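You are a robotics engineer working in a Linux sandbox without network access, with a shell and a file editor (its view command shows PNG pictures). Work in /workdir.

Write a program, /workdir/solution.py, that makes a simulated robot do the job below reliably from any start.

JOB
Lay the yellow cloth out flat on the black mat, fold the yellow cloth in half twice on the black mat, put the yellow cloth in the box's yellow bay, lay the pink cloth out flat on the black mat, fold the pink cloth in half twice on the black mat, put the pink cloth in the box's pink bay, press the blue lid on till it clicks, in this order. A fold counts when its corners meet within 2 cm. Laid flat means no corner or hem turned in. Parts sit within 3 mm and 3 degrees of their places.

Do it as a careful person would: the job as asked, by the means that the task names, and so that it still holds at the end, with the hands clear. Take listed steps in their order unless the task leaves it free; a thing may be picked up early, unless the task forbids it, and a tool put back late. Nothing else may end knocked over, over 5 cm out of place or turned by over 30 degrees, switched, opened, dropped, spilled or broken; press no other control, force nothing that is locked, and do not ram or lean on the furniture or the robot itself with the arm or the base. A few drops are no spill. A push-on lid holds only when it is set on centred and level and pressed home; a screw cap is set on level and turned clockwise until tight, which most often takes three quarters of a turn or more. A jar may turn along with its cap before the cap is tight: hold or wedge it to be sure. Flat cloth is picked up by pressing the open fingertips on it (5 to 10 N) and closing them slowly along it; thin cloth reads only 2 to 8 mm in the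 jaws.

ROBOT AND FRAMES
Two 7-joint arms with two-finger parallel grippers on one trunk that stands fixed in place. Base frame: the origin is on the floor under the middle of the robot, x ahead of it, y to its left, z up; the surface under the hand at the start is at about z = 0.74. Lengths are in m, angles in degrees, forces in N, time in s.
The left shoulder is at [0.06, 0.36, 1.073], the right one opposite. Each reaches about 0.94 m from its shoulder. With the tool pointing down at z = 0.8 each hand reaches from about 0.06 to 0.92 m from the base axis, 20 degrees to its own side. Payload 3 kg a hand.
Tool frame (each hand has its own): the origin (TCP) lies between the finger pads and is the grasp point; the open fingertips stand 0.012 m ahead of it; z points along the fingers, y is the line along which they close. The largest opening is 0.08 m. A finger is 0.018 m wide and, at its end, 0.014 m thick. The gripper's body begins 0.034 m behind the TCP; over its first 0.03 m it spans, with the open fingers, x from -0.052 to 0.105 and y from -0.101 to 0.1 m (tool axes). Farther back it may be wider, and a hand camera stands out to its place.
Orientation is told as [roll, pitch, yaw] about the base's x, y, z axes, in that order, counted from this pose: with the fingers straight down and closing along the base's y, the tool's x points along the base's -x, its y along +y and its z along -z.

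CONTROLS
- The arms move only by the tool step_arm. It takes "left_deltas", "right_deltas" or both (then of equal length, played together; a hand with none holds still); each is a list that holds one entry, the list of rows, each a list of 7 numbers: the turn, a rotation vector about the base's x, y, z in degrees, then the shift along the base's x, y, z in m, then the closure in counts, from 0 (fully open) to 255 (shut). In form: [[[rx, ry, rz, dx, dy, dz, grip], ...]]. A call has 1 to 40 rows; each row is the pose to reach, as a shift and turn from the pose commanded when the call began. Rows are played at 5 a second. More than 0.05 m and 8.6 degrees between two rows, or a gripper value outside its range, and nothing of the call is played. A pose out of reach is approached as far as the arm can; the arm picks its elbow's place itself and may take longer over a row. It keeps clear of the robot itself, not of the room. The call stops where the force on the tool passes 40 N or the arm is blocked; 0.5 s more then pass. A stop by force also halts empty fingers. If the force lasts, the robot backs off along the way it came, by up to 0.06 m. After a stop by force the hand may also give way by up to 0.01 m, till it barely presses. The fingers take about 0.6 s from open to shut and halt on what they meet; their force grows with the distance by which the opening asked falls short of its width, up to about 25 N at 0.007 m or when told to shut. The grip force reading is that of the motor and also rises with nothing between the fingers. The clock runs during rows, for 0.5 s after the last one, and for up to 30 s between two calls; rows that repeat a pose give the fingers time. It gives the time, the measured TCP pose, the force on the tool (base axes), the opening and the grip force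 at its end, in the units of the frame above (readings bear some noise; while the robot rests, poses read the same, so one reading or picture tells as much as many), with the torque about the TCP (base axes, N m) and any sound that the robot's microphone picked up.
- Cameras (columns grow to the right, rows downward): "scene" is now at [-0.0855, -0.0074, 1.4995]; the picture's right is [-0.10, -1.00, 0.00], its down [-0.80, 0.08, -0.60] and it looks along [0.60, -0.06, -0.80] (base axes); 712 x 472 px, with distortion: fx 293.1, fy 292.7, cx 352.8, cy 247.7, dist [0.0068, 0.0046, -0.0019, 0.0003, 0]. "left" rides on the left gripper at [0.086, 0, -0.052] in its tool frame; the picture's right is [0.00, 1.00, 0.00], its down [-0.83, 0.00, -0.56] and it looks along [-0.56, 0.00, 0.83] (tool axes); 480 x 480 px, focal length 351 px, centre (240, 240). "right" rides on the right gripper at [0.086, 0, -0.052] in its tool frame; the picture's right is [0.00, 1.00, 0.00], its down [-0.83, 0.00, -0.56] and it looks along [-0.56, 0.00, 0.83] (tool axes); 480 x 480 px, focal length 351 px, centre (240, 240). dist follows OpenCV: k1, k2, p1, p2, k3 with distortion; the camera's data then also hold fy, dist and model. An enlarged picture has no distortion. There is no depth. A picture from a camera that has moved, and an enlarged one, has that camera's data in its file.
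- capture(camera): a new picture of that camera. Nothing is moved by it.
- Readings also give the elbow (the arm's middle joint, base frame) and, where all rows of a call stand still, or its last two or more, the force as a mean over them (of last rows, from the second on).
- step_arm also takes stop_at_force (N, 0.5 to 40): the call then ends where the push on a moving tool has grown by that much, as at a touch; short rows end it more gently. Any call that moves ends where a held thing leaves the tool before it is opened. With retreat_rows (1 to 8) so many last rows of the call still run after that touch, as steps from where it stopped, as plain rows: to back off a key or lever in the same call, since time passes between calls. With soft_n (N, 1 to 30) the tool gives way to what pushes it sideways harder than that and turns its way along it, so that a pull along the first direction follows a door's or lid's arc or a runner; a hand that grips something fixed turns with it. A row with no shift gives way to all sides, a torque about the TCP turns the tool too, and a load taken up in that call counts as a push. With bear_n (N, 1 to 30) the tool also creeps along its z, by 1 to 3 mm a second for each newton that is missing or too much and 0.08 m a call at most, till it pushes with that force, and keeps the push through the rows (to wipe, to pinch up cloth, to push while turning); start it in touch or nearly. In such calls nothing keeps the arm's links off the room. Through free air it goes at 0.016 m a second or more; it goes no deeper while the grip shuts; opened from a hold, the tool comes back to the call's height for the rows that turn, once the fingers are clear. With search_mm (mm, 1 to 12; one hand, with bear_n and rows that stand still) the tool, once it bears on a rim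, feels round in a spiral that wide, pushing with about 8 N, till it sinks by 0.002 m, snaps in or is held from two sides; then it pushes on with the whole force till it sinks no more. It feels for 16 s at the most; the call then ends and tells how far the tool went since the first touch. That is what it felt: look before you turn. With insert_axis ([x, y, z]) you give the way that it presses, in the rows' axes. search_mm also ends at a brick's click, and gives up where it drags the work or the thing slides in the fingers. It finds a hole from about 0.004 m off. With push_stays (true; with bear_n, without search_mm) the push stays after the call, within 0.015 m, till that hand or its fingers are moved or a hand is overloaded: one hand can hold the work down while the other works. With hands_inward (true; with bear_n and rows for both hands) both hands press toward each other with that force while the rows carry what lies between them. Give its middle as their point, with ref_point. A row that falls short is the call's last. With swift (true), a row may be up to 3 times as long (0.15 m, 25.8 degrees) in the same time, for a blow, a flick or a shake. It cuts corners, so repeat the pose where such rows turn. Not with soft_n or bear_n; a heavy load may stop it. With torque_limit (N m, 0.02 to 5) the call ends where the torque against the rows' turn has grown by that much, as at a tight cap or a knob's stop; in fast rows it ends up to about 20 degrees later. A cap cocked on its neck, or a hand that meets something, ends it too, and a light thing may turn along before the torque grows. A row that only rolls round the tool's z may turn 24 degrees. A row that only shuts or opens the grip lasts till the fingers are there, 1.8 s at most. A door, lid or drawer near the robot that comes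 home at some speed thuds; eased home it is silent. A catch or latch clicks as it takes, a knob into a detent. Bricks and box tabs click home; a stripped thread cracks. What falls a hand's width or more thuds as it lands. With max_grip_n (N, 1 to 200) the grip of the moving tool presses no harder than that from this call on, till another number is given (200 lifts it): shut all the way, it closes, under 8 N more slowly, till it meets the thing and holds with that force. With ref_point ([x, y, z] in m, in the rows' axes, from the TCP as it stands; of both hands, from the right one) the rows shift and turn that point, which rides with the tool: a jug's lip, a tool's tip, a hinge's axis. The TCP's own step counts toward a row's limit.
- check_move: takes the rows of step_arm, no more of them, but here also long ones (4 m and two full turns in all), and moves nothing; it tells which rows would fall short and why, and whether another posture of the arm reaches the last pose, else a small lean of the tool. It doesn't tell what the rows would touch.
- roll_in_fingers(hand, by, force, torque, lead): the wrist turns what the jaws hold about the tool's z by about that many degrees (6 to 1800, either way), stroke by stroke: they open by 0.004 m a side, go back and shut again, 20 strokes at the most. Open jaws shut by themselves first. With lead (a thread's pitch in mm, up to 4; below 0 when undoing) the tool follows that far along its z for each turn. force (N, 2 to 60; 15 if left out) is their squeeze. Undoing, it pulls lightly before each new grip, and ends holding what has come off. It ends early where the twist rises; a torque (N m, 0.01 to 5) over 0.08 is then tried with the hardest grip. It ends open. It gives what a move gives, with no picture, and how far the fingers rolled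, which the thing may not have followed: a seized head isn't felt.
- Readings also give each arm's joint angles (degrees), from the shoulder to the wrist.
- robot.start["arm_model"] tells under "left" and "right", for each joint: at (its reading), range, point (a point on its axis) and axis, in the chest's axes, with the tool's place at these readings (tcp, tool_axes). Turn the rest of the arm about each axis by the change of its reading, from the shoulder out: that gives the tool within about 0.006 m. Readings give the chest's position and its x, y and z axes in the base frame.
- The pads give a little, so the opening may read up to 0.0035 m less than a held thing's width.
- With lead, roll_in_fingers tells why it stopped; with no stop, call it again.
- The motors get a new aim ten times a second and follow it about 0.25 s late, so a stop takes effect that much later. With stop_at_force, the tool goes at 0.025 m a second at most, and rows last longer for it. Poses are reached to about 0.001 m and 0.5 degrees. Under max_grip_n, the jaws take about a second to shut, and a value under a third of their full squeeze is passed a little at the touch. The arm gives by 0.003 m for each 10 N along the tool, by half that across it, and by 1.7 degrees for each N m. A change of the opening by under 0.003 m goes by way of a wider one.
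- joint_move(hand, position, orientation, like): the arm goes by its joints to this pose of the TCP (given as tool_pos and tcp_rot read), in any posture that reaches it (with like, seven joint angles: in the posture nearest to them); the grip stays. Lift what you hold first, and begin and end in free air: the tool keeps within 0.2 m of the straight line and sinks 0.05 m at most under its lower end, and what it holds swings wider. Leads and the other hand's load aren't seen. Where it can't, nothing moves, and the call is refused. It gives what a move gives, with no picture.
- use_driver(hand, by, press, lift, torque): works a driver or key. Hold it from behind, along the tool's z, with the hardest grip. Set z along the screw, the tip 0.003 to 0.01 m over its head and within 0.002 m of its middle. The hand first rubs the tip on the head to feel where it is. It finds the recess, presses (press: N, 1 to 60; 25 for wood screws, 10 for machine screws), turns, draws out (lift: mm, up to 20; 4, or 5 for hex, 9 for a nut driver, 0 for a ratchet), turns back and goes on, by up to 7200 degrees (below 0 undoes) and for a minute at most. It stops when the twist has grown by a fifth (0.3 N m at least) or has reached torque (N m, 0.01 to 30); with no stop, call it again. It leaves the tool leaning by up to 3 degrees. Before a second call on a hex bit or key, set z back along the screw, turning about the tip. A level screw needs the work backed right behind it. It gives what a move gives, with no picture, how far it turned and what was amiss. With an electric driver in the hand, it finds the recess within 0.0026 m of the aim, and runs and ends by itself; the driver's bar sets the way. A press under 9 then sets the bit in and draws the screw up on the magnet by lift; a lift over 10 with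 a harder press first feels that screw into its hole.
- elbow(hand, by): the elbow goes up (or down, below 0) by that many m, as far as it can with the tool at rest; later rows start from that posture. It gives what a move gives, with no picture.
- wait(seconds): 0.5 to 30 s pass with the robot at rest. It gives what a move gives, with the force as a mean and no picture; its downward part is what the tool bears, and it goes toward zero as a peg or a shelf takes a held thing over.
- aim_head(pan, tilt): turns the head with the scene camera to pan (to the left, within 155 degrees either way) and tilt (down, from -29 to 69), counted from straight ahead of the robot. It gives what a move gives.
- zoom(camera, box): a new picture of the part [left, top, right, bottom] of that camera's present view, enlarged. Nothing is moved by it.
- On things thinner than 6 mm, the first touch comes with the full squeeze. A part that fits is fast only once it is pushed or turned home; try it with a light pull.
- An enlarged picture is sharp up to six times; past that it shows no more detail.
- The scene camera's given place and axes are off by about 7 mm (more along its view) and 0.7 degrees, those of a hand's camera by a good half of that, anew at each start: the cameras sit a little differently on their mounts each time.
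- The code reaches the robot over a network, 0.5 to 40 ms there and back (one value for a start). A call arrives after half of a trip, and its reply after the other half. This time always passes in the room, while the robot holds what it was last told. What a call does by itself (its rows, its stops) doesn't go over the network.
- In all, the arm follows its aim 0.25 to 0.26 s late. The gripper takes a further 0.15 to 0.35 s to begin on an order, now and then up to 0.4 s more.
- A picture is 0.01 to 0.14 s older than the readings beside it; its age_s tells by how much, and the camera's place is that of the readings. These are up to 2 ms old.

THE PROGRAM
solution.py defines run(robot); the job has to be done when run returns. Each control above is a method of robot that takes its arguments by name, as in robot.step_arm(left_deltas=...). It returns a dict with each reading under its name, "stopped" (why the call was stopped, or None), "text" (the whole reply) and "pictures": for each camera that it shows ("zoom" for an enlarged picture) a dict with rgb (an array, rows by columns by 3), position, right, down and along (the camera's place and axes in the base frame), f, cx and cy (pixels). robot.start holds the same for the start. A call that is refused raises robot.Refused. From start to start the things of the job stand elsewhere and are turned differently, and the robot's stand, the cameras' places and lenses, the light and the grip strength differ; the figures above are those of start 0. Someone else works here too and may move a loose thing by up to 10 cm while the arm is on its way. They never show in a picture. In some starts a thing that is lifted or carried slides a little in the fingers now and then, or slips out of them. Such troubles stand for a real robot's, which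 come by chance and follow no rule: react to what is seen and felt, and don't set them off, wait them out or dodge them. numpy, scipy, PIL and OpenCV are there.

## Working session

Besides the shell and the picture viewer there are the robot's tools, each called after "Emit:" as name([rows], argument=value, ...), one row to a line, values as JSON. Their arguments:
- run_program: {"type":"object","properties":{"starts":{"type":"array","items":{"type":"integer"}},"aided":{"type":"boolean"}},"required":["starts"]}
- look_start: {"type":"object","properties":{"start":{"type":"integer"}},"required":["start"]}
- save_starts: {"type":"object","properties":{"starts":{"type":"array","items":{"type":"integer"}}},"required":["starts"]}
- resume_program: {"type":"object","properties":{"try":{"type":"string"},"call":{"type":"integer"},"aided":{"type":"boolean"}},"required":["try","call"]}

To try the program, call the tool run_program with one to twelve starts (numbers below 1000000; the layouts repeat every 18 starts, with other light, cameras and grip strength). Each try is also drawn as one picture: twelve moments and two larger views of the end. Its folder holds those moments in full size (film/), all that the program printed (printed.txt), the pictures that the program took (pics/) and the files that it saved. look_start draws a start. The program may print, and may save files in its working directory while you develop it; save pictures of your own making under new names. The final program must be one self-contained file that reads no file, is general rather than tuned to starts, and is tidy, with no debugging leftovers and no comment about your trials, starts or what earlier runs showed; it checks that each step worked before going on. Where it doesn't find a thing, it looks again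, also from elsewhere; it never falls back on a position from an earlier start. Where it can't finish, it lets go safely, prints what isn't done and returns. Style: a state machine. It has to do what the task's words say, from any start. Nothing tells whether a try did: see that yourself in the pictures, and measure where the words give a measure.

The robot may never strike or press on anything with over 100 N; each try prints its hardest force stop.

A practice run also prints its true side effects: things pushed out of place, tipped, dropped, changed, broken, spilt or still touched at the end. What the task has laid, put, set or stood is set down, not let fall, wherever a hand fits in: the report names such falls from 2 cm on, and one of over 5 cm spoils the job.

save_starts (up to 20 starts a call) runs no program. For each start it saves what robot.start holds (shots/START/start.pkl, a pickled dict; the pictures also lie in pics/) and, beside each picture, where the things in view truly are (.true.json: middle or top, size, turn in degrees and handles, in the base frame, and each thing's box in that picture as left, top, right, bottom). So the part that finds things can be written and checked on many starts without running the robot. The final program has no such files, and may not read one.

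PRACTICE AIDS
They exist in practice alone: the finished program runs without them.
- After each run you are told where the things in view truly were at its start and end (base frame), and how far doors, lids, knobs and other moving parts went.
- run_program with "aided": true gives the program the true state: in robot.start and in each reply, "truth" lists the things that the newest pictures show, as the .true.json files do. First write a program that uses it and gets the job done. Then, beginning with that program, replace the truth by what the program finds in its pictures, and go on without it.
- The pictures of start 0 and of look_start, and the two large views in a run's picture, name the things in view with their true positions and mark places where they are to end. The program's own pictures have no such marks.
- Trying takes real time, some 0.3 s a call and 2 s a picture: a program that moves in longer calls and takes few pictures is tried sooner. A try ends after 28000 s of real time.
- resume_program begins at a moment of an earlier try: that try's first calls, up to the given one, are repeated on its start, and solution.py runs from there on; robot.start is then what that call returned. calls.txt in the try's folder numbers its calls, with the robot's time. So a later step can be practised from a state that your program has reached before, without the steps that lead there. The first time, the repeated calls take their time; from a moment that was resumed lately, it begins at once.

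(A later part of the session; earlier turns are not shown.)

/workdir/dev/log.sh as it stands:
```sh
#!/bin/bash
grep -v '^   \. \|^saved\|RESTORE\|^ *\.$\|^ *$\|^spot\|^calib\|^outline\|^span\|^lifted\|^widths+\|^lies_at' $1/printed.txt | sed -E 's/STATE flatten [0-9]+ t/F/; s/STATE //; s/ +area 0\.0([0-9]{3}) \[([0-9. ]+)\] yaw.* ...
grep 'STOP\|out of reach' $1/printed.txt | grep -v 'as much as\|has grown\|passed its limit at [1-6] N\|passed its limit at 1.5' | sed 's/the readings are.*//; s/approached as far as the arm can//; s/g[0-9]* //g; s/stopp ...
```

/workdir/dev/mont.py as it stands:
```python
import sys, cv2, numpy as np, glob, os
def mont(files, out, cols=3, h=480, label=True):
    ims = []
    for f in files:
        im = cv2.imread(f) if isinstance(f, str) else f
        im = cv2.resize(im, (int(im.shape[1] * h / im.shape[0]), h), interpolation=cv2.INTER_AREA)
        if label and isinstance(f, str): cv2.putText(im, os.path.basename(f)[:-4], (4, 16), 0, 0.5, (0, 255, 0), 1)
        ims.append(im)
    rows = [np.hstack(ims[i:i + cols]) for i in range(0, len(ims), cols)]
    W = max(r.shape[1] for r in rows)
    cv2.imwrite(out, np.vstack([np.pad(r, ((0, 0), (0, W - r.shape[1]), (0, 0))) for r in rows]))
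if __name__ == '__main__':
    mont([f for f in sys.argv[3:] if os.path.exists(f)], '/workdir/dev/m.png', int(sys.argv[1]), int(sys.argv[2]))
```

```bash
cd /workdir/dev; for d in ../runs/137_start102 ../runs/137_start103; do ./log.sh $d 70 6000; grep -c joint_move $d/printed.txt; ls $d | tr '\n' ' ' | cut -c1-1800; echo; done; cat show.sh
```

```text
survey 1 t 0;begin_cloth 1 t 13;F 20; drag 2;w [44];F 47;a272; spread 3;w [29, 29];F 76;a425; spread 4;w [18, 27];F 108;a575; f? 113 [0.252, 0.217, 0.2441, 0.2189] 79 [0.35, 0.72, 0.97, 0.16]; slide 5;F 124;a642; f? 3 [0.2502, 0.2498, 0.2541, 0.2532] 15 [0.94, 0.94, 0.96, 0.95]; flat 6;fold_once 1 t 128;w [27, 27];check_strip 1 t 152;a314;fold_again 1 t 155;scooped 52;check_packet 1 t 175;a160;check_corners 1 t 177; layers 9;layers [85, 06] [, ] 85;check_corners 2 t 190; layers 10;layers [09, 06] [115, ] 123;stow 1 t 193;scooped 87;check_bay 1 t 216;bay 1.0 [np.float64(-15984618056822275)]; layers 12;layers [187, 3] [, 44] 202;check_bay 2 t 225;bay 1.0 [np.float64(-15833756999638834)]; layers 13;layers [17, 02] [, 99] 197;check_bay 3 t 235;bay 1.0 [np.float64(-15862221350050804)]; layers 14;layers [66, 14] [48, ] 115;begin_cloth 1 t 237;F 243; drag 15;w [31];F 269;a166; pluck 16;w [121];F 299;a226; spread 17;w [38, 2];F 332;a299; spread 18;w [28, 32];F 364;a257; spread 19;w [34, 28];F 400;a500; slide 20;F 416;a617; f? 85 [0.2556, 0.2426, 0.2453, 0.2502] 12 [0.97, 0.9, 0.97, 0.95];ear stroke [0.7785, 0.1642] 64; stroke 21;ear unfold [0.7785, 0.1642] 64; unfold 21;F 433;a615; f? 94 [0.2551, 0.2416, 0.2455, 0.2502] 08 [0.97, 0.86, 0.97, 0.95];ear unfold [0.7777, 0.166] 71; unfold 22;F 451;a618; f? 8 [0.2531, 0.2393, 0.2451, 0.2511] 31 [0.88, 0.88, 0.97, 0.95];ear turn over [0.7812, 0.1676] 117; turnover 23;w [26, 24];F 482;a563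; f? 76 [0.2557, 0.2087, 0.2516, 0.2227] 51 [0.27, 0.94, 0.91, 0.89]; slide 24;F 498;a560; f? 64 [0.2558, 0.211, 0.2508, 0.2251] 71 [0.49, 0.95, 0.95, 0.91]; spread 25;w [26, 27];F 525;a552; f? 78 [0.2529, 0.2119, 0.2643, 0.2139] 41 [0.7, 2, 1, 0.92]; slide 26;F 542;a651; f? 45 [0.2559, 0.2512, 0.2518, 0.252] 17 [0.84, 0.96, 0.97, 0.93]; flat 27;fold_once 1 t 545;w [25, 28];check_strip 1 t 570;a318;fold_again 1 t 574;scooped 29;fold_again: the strip's lower layer was not taken along;check_strip 2 t 591;a313;fold_again 2 t 593;scooped 27;fold_again: the strip's lower layer was not taken along;check_strip 3 t 610;a317;F 612; spread 30;w [26, 31];F 640;a586; f? 177 [0.2561, 0.2079, 0.2497, 0.2184] 154 [0.8, 0.95, 0.95, 0.47]; slide 31;F 659;a646; f? 5 [0.2501, 0.2468, 0.2538, 0.2518] 116 [0.77, 0.97, 0.95, 0.96]; flat 32;fold_once 2 t 661;w [01, 24];w [25];check_strip 4 t 696;a319;fold_again 3 t 700;scooped 31;fold_again: the strip's lower layer was not taken along;check_strip 5 t 718;a311;fold_again 4 t 720;scooped 28;fold_again: the strip's lower layer was not taken along;check_strip 6 t 738;a311;F 740; spread 35;w [24, 81];F 770;a535; slide 36;F 787;a642; f? 49 [0.2482, 0.2476, 0.2553, 0.2487] 8 [0.79, 0.96, 0.97, 0.93]; flat 37;fold_once 3 t 789;w [25, 22];check_strip 7 t 814;a315;fold_again 5 t 817;scooped 39;fold_again: the strip's lower layer was not taken along;check_strip 8 t 836;a311;fold_again 6 t 838;scooped 35;fold_again: the strip's lower layer was not taken along;check_strip 9 t 854;a308;fold_again 7 t 856;scooped 36;fold_again: the strip's lower layer was not taken along;check_strip 10 t 874;a309;F 876; spread 41;w [11, 86];w [37];F 918;a561; f? 183 [0.2506, 0.2072, 0.2536, 0.2107] 118 [0.22, 0.94, 0.95, ]; slide 42;F 936;a641; f? 62 [0.2481, 0.2491, 0.2559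, 0.2499] 94 [0.87, 0.96, 0.97, 0.94]; flat 43;fold_once 4 t 939;w [2, 29];check_strip 11 t 964;a314;fold_again 8 t 967;scooped 29;fold_again: the strip's lower layer was not taken along;check_strip 12 t 983;a304;fold_again 9 t 985;scooped 33;fold_again: the strip's lower layer was not taken along;check_strip 13 t 1001;a306;F 1003; spread 46;w [23, 34];F 1032;a570; f? 14 [0.2546, 0.2164, 0.2558, 0.2078] 55 [5, 0.97, 0.96, 4]; slide 47;F 1048;a642; f? 54 [0.2509, 0.2513, 0.2545, 0.2488] 84 [0.82, 0.97, 0.96, 0.95]; flat 48;fold_once 5 t 1051;w [23, 27];check_strip 14 t 1075;a311;fold_again 10 t 1078;scooped 59;check_packet 1 t 1098;a157;check_corners 1 t 1101; layers 51;layers [81, 07] [, ] 82;check_corners 2 t 1117; layers 52;layers [, 01] [11, 31] 33;stow 1 t 1120;scooped 11;check_bay 1 t 1145;bay 1.0 [np.float64(-8987262569177382)]; layers 54;layers [193, 03] [, 94] 216;check_bay 2 t 1155;bay 1.0 [np.float64(-898876129133841)]; layers 55;layers [93, ] [, 17] 95;close_box 1 t 1156;lid [0.6856, -0.4645, 0.7478, -, , 1.3246];@ (-7, 7, 1.5, 2.5) [-, , -2.0] [, -2, -2] False;@ (4, 7, 1.5, 2.5) [-5.0, , -1.0] [1, -5, 2] False;@ (4, 7, 0, 2.5) [-4.0, -, -2.0] [-3, -9, 1] False;@ (4, -4, 0, 2.5) [-2.0, 2.0, -3.0] [8, 0.24, -1] False;@ (4, -4, 0, 0) [-, 1.0, -2.0] [, 5, 1] False;@ rim 0.8045 sunk 5.2 [-2, , -3];@ press 15.0 [-0.7, -3.7, 12.6] 0.7977 snap;check_lid 1 t 1194;lid [0.6572, -0.2555, 0.7814, , , -0.1296];lid off [16, -09] -216;Done: both cloths are folded and boxed, the lid is on.;

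   . t=828.4 r1651 L [0.449, 0.482, 1.078] [0, 0, 0] F[0, 0, 0] w0.0802 e[-0.0, 0.36, 1.39] j-3 R [0.726, -0.047, 0.756] [4, 0, 50] F[0, 0, 2] w0.0116 e[0.33, -0.21, 1.16] j17 {'bear_n': 6, 'max_grip_n': 200} STOP: row 6 (right ha
0
01_box.pkl 02_drag.jpg 02_sight.pkl 03_sight.pkl 03_spread.jpg 04_sight.pkl 04_spread.jpg 05_sight.pkl 05_slide.jpg 06_flat.jpg 06_sight.pkl 07_own01r.jpg 07_sight.pkl 07_strip.jpg 08_packet.jpg 08_sight.pkl 09_layers.jpg 09_packet.pkl 10_layers.jpg 10_packet.pkl 11_box.pkl 11_own02r.jpg 12_layers.jpg 12_packet.pkl 13_layers.jpg 13_packet.pkl 14_layers.jpg 14_packet.pkl 15_drag.jpg 15_sight.pkl 16_pluck.jpg 16_sight.pkl 17_sight.pkl 17_spread.jpg 18_sight.pkl 18_spread.jpg 19_sight.pkl 19_spread.jpg 20_sight.pkl 20_slide.jpg 21_sight.pkl 21_stroke.jpg 21_unfold.jpg 22_sight.pkl 22_unfold.jpg 23_sight.pkl 23_turnover.jpg 24_sight.pkl 24_slide.jpg 25_sight.pkl 25_spread.jpg 26_sight.pkl 26_slide.jpg 27_flat.jpg 27_sight.pkl 28_own03r.jpg 28_sight.pkl 28_strip.jpg 29_own04r.jpg 29_sight.pkl 29_strip.jpg 30_sight.pkl 30_spread.jpg 30_strip.jpg 31_sight.pkl 31_slide.jpg 32_flat.jpg 32_sight.pkl 33_own05r.jpg 33_sight.pkl 33_strip.jpg 34_own06r.jpg 34_sight.pkl 34_strip.jpg 35_sight.pkl 35_spread.jpg 35_strip.jpg 36_sight.pkl 36_slide.jpg 37_flat.jpg 37_sight.pkl 38_own07r.jpg 38_sight.pkl 38_strip.jpg 39_own08r.jpg 39_sight.pkl 39_strip.jpg 40_own09r.jpg 40_sight.pkl 40_strip.jpg 41_sight.pkl 41_spread.jpg 41_strip.jpg 42_sight.pkl 42_slide.jpg 43_flat.jpg 43_sight.pkl 44_own10r.jpg 44_sight.pkl 44_strip.jpg 45_own11r.jpg 45_sight.pkl 45_strip.jpg 46_sight.pkl 46_spread.jpg 46_strip.jpg 47_sight.pkl 47_slide.jpg 48_flat.jpg 48_sight.pkl 49_own12r.jpg 49_sight.pkl 49_strip.jpg 50_packet.jpg 50_sight.pkl 51_layers.jpg 51_packet.pkl 52_layers.jpg 52_packet.pkl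 53_box.pkl 53_own13r.jpg 54_layers.jpg 54_packet.pkl 55_layers.jpg 55_packet.pkl 56_lid.pkl 57_box.pkl 58_hover.pkl 59_lid.pkl calls.txt film film.png pics printed.txt solution.py 

survey 1 t 0;begin_cloth 1 t 13;F 19; drag 2;w [];w [115];F 56;a182; pluck 3;w [41];F 83;a210; spread 4;w [62, 47];F 115;a271; spread 5;w [69, 32];F 156;a460; spread 6;w [6, 28];F 188;a553; f? 118 [0.2449, 0.2093, 0.2496, 0.2] 62 [0.62, 6, 0.96, 6]; slide 7;F 206;a638; f? 113 [0.2498, 0.2322, 0.2579, 0.2464] 7 [9, 0.15, 0.95, 0.74];ear stroke [0.6562, 0.2041] 103; stroke 8;F 222;a638; f? 126 [0.2414, 0.2432, 0.257, 0.247] 21 [2, 0.18, 0.96, 0.85];ear unfold [0.6532, 0.2114] 89; unfold 9;F 239;a637; f? 118 [0.2402, 0.2423, 0.2562, 0.2462] 23 [2, 0.16, 0.94, 0.87];ear unfold [0.6544, 0.2107] 128; unfold 10;F 254;a637; f? 132 [0.2387, 0.2437, 0.256, 0.2459] 25 [1, 0.18, 0.96, 0.89];ear turn over [0.655, 0.2113] 139; turnover 11;w [28, 28];F 282;a523; slide 12;F 300;a519; spread 13;w [04, 27];w [01];flatten: a pinch came up empty;F 334;a500; slide 14;F 350;a505;joints [15.1, -28.5, -29.5, 142.2, -15.2, 64.0, -4.3]; spread 15;w [01, 25];w [27];F 396;a579; f? 122 [0.2523, 0.2215, 0.2387, 0.2369] 99 [0.35, 9, 0.56, 0.87]; slide 16;F 411;a645; f? 113 [0.2538, 0.2504, 0.2439, 0.2504] 72 [0.92, 0.11, 0.95, 0.96];ear stroke [0.4305, 0.2047] 93; stroke 17;F 428;a643; f? 25 [0.253, 0.2501, 0.2551, 0.2492] 46 [0.91, 0.96, 0.95, 0.96]; flat 18;fold_once 1 t 430;w [27, 27];check_strip 1 t 455;a313;fold_again 1 t 458;scooped 32;fold_again: the strip's lower layer was not taken along;check_strip 2 t 476;a306;fold_again 2 t 478;scooped 37;fold_again: the strip's lower layer was not taken along;check_strip 3 t 494;a308;fold_again 3 t 496;scooped 35;fold_again: the strip's lower layer was not taken along;check_strip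 4 t 513;a312;F 515; spread 22;w [22, 24];F 544;a571; f? 12 [0.2526, 0.2151, 0.2501, 0.2123] 2 [0.65, 0.95, 0.95, ]; slide 23;F 560;a583; f? 88 [0.2543, 0.2172, 0.2533, 0.2228] 73 [0.31, 0.94, 0.95, 0.11]; slide 24;F 576;a614; f? 82 [0.2491, 0.2312, 0.2548, 0.2444] 129 [0.22, 0.97, 0.95, 0.88];ear stroke [0.6136, 0.202] 79; stroke 25;F 593;a626; f? 44 [0.2538, 0.2399, 0.2552, 0.2489] 5 [0.89, 0.97, 0.95, 0.95]; slide 26;F 610;a646; f? 34 [0.2525, 0.2505, 0.2556, 0.2519] 02 [0.93, 0.97, 0.95, 0.96]; flat 27;fold_once 2 t 612;w [28, 28];check_strip 5 t 638;a316;fold_again 4 t 641;scooped 33;fold_again: the strip's lower layer was not taken along;joints [20.5, -30.1, -34.4, 142.1, -18.0, 64.8, -1.9];check_strip 6 t 664;a312;fold_again 5 t 666;scooped 103;check_packet 1 t 686;a163;check_corners 1 t 688; layers 31;layers [77, 101] [, ] 127;check_corners 2 t 704; layers 32;layers [61, 84] [28, ] 122;stow 1 t 708;scooped 44;check_bay 1 t 731;bay 1.0 [np.float64(-1503268396847815)]; layers 34;layers [32, 27] [, 01] 321;check_bay 2 t 741;bay 0.9903 [np.float64(-806857663097553)]; layers 35;layers [189, ] [23, 148] 259;check_bay 3 t 750;bay 0.9839 [np.float64(-5070826363775968)]; layers 36;layers [91, 17] [28, 75] 15;check_bay 4 t 759;bay 0.9851 [np.float64(-5075310747087627)]; layers 37;layers [74, 13] [51, 104] 172;begin_cloth 1 t 760;F 766; drag 38;w [26];F 794;a249; spread 39;w [125, 22];F 826;a276; spread 40;w [18, 112];F 858;a534; slide 41;F 876;a538;joints [15.3, -28.7, -29.7, 142.3, -15.1, 64.0, -4.6]; spread 42;w [27, 25];F 910;a572; f? 64 [0.2521, 0.2223, 0.2403, 0.2272] 22 [0.97, 7, 8, 0.95]; slide 43;F 925;a647; f? 31 [0.2546, 0.2515, 0.2514, 0.2516] 01 [0.96, 0.94, 0.97, 0.96]; flat 44;fold_once 1 t 927;w [27, 26];check_strip 1 t 956;a320;fold_again 1 t 960;scooped 59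;check_packet 1 t 979;a160;check_corners 1 t 982; layers 47;layers [61, 02] [, 05] 61;check_corners 2 t 997; layers 48;layers [53, 03] [07, 1] 61;stow 1 t 1000;scooped 42;check_bay 1 t 1024;bay 0.9712 [np.float64(-12874552554043142)]; layers 50;layers [137, 13] [, ] 138;check_bay 2 t 1033;bay 0.9933 [np.float64(-15869134923006026)]; layers 51;layers [115, 29] [, 05] 12;check_bay 3 t 1043;bay 0.9998 [np.float64(-16836691255044667)]; layers 52;layers [67, 01] [31, ] 97;close_box 1 t 1045;lid [0.579, -0.4192, 0.7498, , , -722];@ (-7, 7, 1.5, 2.5) [, -1.0, -1.0] [, , 1] False;@ (4, 7, 1.5, 2.5) [-4.0, -, -2.0] [2, , 7] False;@ (4, 7, 0, 2.5) [-4.0, -, -2.0] [-1, 3, -4] False;@ (4, -4, 0, 2.5) [-, 3.0, -1.0] [2, 2, -2] False;@ (4, -4, 0, 0) [-4.0, 3.0, -1.0] [, -4, -3] False;@ rim 0.8048 sunk 5.2 [-1, 1, 3];@ press 15.0 [1.0, -2.8, 10.5] 0.7987 ;@ press 30 [-5.7, -7.4, 28.9] 0.7975 snap;check_lid 1 t 1084;lid [0.5541, -0.205, 0.783, , , -0.229];lid off [06, -11] -0.107;Done: both cloths are folded and boxed, the lid is on.;

   . t=129.9 r305 L [0.398, 0.165, 0.778] [0, 0, -109] F[0, 0, 0] w0.0382 e[0.18, 0.24, 1.35] j26 R [0.411, 0.0, 0.766] [0, 0, 91] F[1, 0, 1] w0.0384 e[0.21, -0.2, 1.31] j0   left hand out of reach, : row 3 (row 3: the arm would m
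   . t=133.9 r318 L [0.398, 0.167, 0.765] [0, 0, -109] F[0, 0, 0] w0.0382 e[0.19, 0.23, 1.34] j36 R [0.413, -0.003, 0.757] [0, 0, 90] F[0, 0, 2] w0.0384 e[0.22, -0.2, 1.31] j-0 {'bear_n': 5} STOP: row 3 (right hand): the arm was b
   . t=136.1 r326 L [0.398, 0.17, 0.76] [0, 0, -109] F[-1, 0, 0] w0.0266 e[0.19, 0.22, 1.34] j40 R [0.416, -0.007, 0.757] [0, 0, 90] F[0, 0, 1] w0.0356 e[0.22, -0.2, 1.31] j-0 {'bear_n': 5, 'max_grip_n': 9} STOP: row 1 (right hand
   . t=143.2 r358 L [0.534, 0.156, 1.016] [0, 0, -111] F[0, -1, -1] w0.0040 e[0.14, 0.35, 1.39] j-5 R [0.54, -0.007, 1.013] [1, 0, 90] F[2, -2, -1] w0.0031 e[0.18, -0.27, 1.37] j1  STOP: row 9 (left hand): the arm was blocked (arm
   . t=809.9 r1554 L [0.622, 0.173, 0.754] [0, 0, -140] F[-1, 0, 1] w0.0225 e[0.32, 0.3, 1.26] j-9 R [0.419, -0.005, 0.757] [0, 0, 40] F[-1, 0, 3] w0.0116 e[0.15, -0.14, 1.3] j37 {'bear_n': 5, 'max_grip_n': 9} STOP: row 1 (left ha
   . t=840.3 r1614 L [0.593, 0.133, 0.757] [0, 0, -131] F[0, 0, 2] w0.0277 e[0.31, 0.29, 1.28] j-13 R [0.463, -0.053, 0.754] [0, 0, 49] F[0, 0, 0] w0.0510 e[0.19, -0.16, 1.3] j35 {'bear_n': 5, 'max_grip_n': 9} STOP: row 1 (right h
3
01_box.pkl 02_drag.jpg 02_sight.pkl 03_pluck.jpg 03_sight.pkl 04_sight.pkl 04_spread.jpg 05_sight.pkl 05_spread.jpg 06_sight.pkl 06_spread.jpg 07_sight.pkl 07_slide.jpg 08_sight.pkl 08_stroke.jpg 09_sight.pkl 09_unfold.jpg 10_sight.pkl 10_unfold.jpg 11_sight.pkl 11_turnover.jpg 12_sight.pkl 12_slide.jpg 13_sight.pkl 13_spread.jpg 14_sight.pkl 14_slide.jpg 15_sight.pkl 15_spread.jpg 16_sight.pkl 16_slide.jpg 17_sight.pkl 17_stroke.jpg 18_flat.jpg 18_sight.pkl 19_own01r.jpg 19_sight.pkl 19_strip.jpg 20_own02r.jpg 20_sight.pkl 20_strip.jpg 21_own03r.jpg 21_sight.pkl 21_strip.jpg 22_sight.pkl 22_spread.jpg 22_strip.jpg 23_sight.pkl 23_slide.jpg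 24_sight.pkl 24_slide.jpg 25_sight.pkl 25_stroke.jpg 26_sight.pkl 26_slide.jpg 27_flat.jpg 27_sight.pkl 28_own04r.jpg 28_sight.pkl 28_strip.jpg 29_own05r.jpg 29_sight.pkl 29_strip.jpg 30_packet.jpg 30_sight.pkl 31_layers.jpg 31_packet.pkl 32_layers.jpg 32_packet.pkl 33_box.pkl 33_own06r.jpg 34_layers.jpg 34_packet.pkl 35_layers.jpg 35_packet.pkl 36_layers.jpg 36_packet.pkl 37_layers.jpg 37_packet.pkl 38_drag.jpg 38_sight.pkl 39_sight.pkl 39_spread.jpg 40_sight.pkl 40_spread.jpg 41_sight.pkl 41_slide.jpg 42_sight.pkl 42_spread.jpg 43_sight.pkl 43_slide.jpg 44_flat.jpg 44_sight.pkl 45_own07r.jpg 45_sight.pkl 45_strip.jpg 46_packet.jpg 46_sight.pkl 47_layers.jpg 47_packet.pkl 48_layers.jpg 48_packet.pkl 49_box.pkl 49_own08r.jpg 50_layers.jpg 50_packet.pkl 51_layers.jpg 51_packet.pkl 52_layers.jpg 52_packet.pkl 53_lid.pkl 54_box.pkl 55_hover.pkl 56_lid.pkl calls.txt film film.png pics printed.txt solution.py 

#!/bin/bash
# show.sh cols h [dir] [exclude regex]
d=${3:-$(ls -d ../runs/* | tail -1)}; echo $d; ./log.sh $d; python3 mont.py $1 $2 $(ls -tr $d/*.jpg | grep -v "${4:-_hem}"); date
```

```bash
cd /workdir/dev; rm -f m.png; a=../runs/137_start102; b=../runs/137_start103; python3 mont.py 4 480 $a/06_flat.jpg $a/10_layers.jpg $a/12_layers.jpg $a/14_layers.jpg $a/48_flat.jpg $a/52_layers.jpg $a/54_layers.jpg $a/55_layers.jpg $b/27_flat.jpg $b/32_layers.jpg $b/34_layers.jpg $b/37_layers.jpg $b/44_flat.jpg $b/48_layers.jpg $b/50_layers.jpg $b/52_layers.jpg
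```

```text
(no output)
```

View /workdir/dev/m.png

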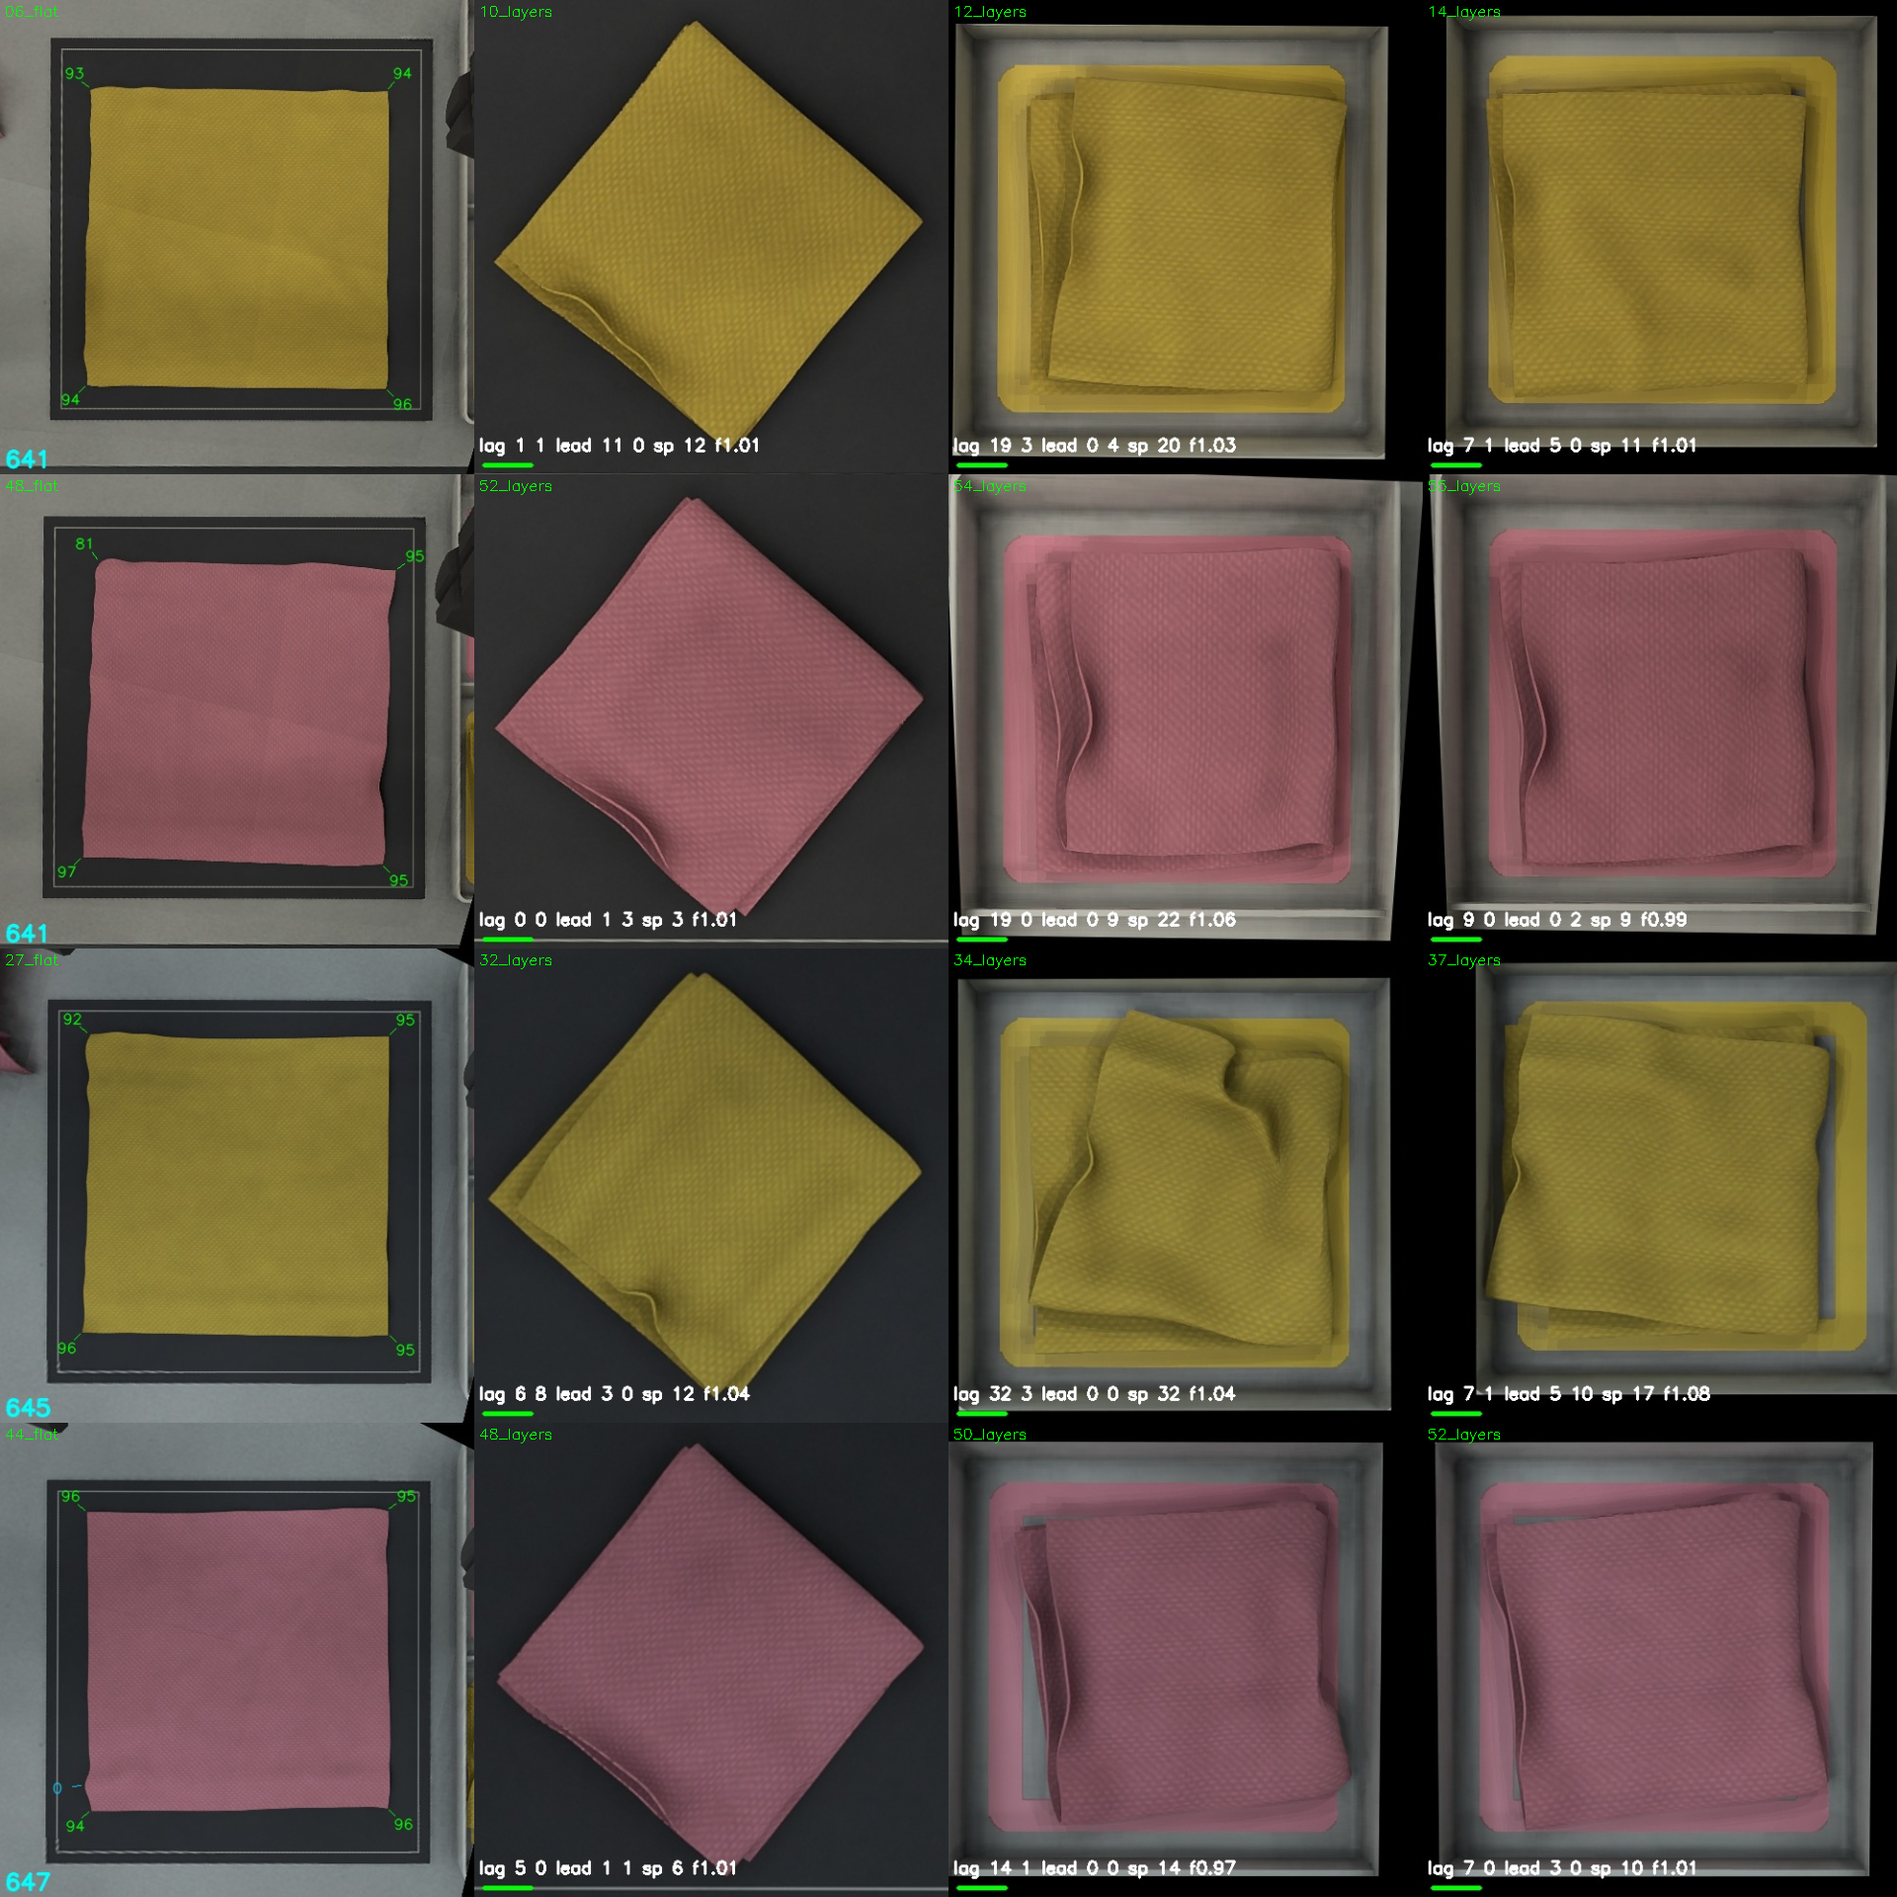

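```bash
cd /workdir/dev; rm -f m.png; a=../runs/137_start102; b=../runs/137_start103; python3 mont.py 6 320 $(ls $a/*_own*.jpg $b/*_own*.jpg); cp m.png m2.png;  python3 mont.py 3 340 $(ls $a/*_strip.jpg $b/*_strip.jpg | head -21); grep -h scooped $a/printed.txt $b/printed.txt | tr '\n' ' '
```

```text
scooped 0.0052 scooped 0.0087 scooped 0.0029 scooped 0.0027 scooped 0.0031 scooped 0.0028 scooped 0.0039 scooped 0.0035 scooped 0.0036 scooped 0.0029 scooped 0.0033 scooped 0.0059 scooped 0.011 scooped 0.0032 scooped 0.0037 scooped 0.0035 scooped 0.0033 scooped 0.0103 scooped 0.0044 scooped 0.0059 scooped 0.0042 
```

View /workdir/dev/m2.png

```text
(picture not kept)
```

View /workdir/dev/m.png

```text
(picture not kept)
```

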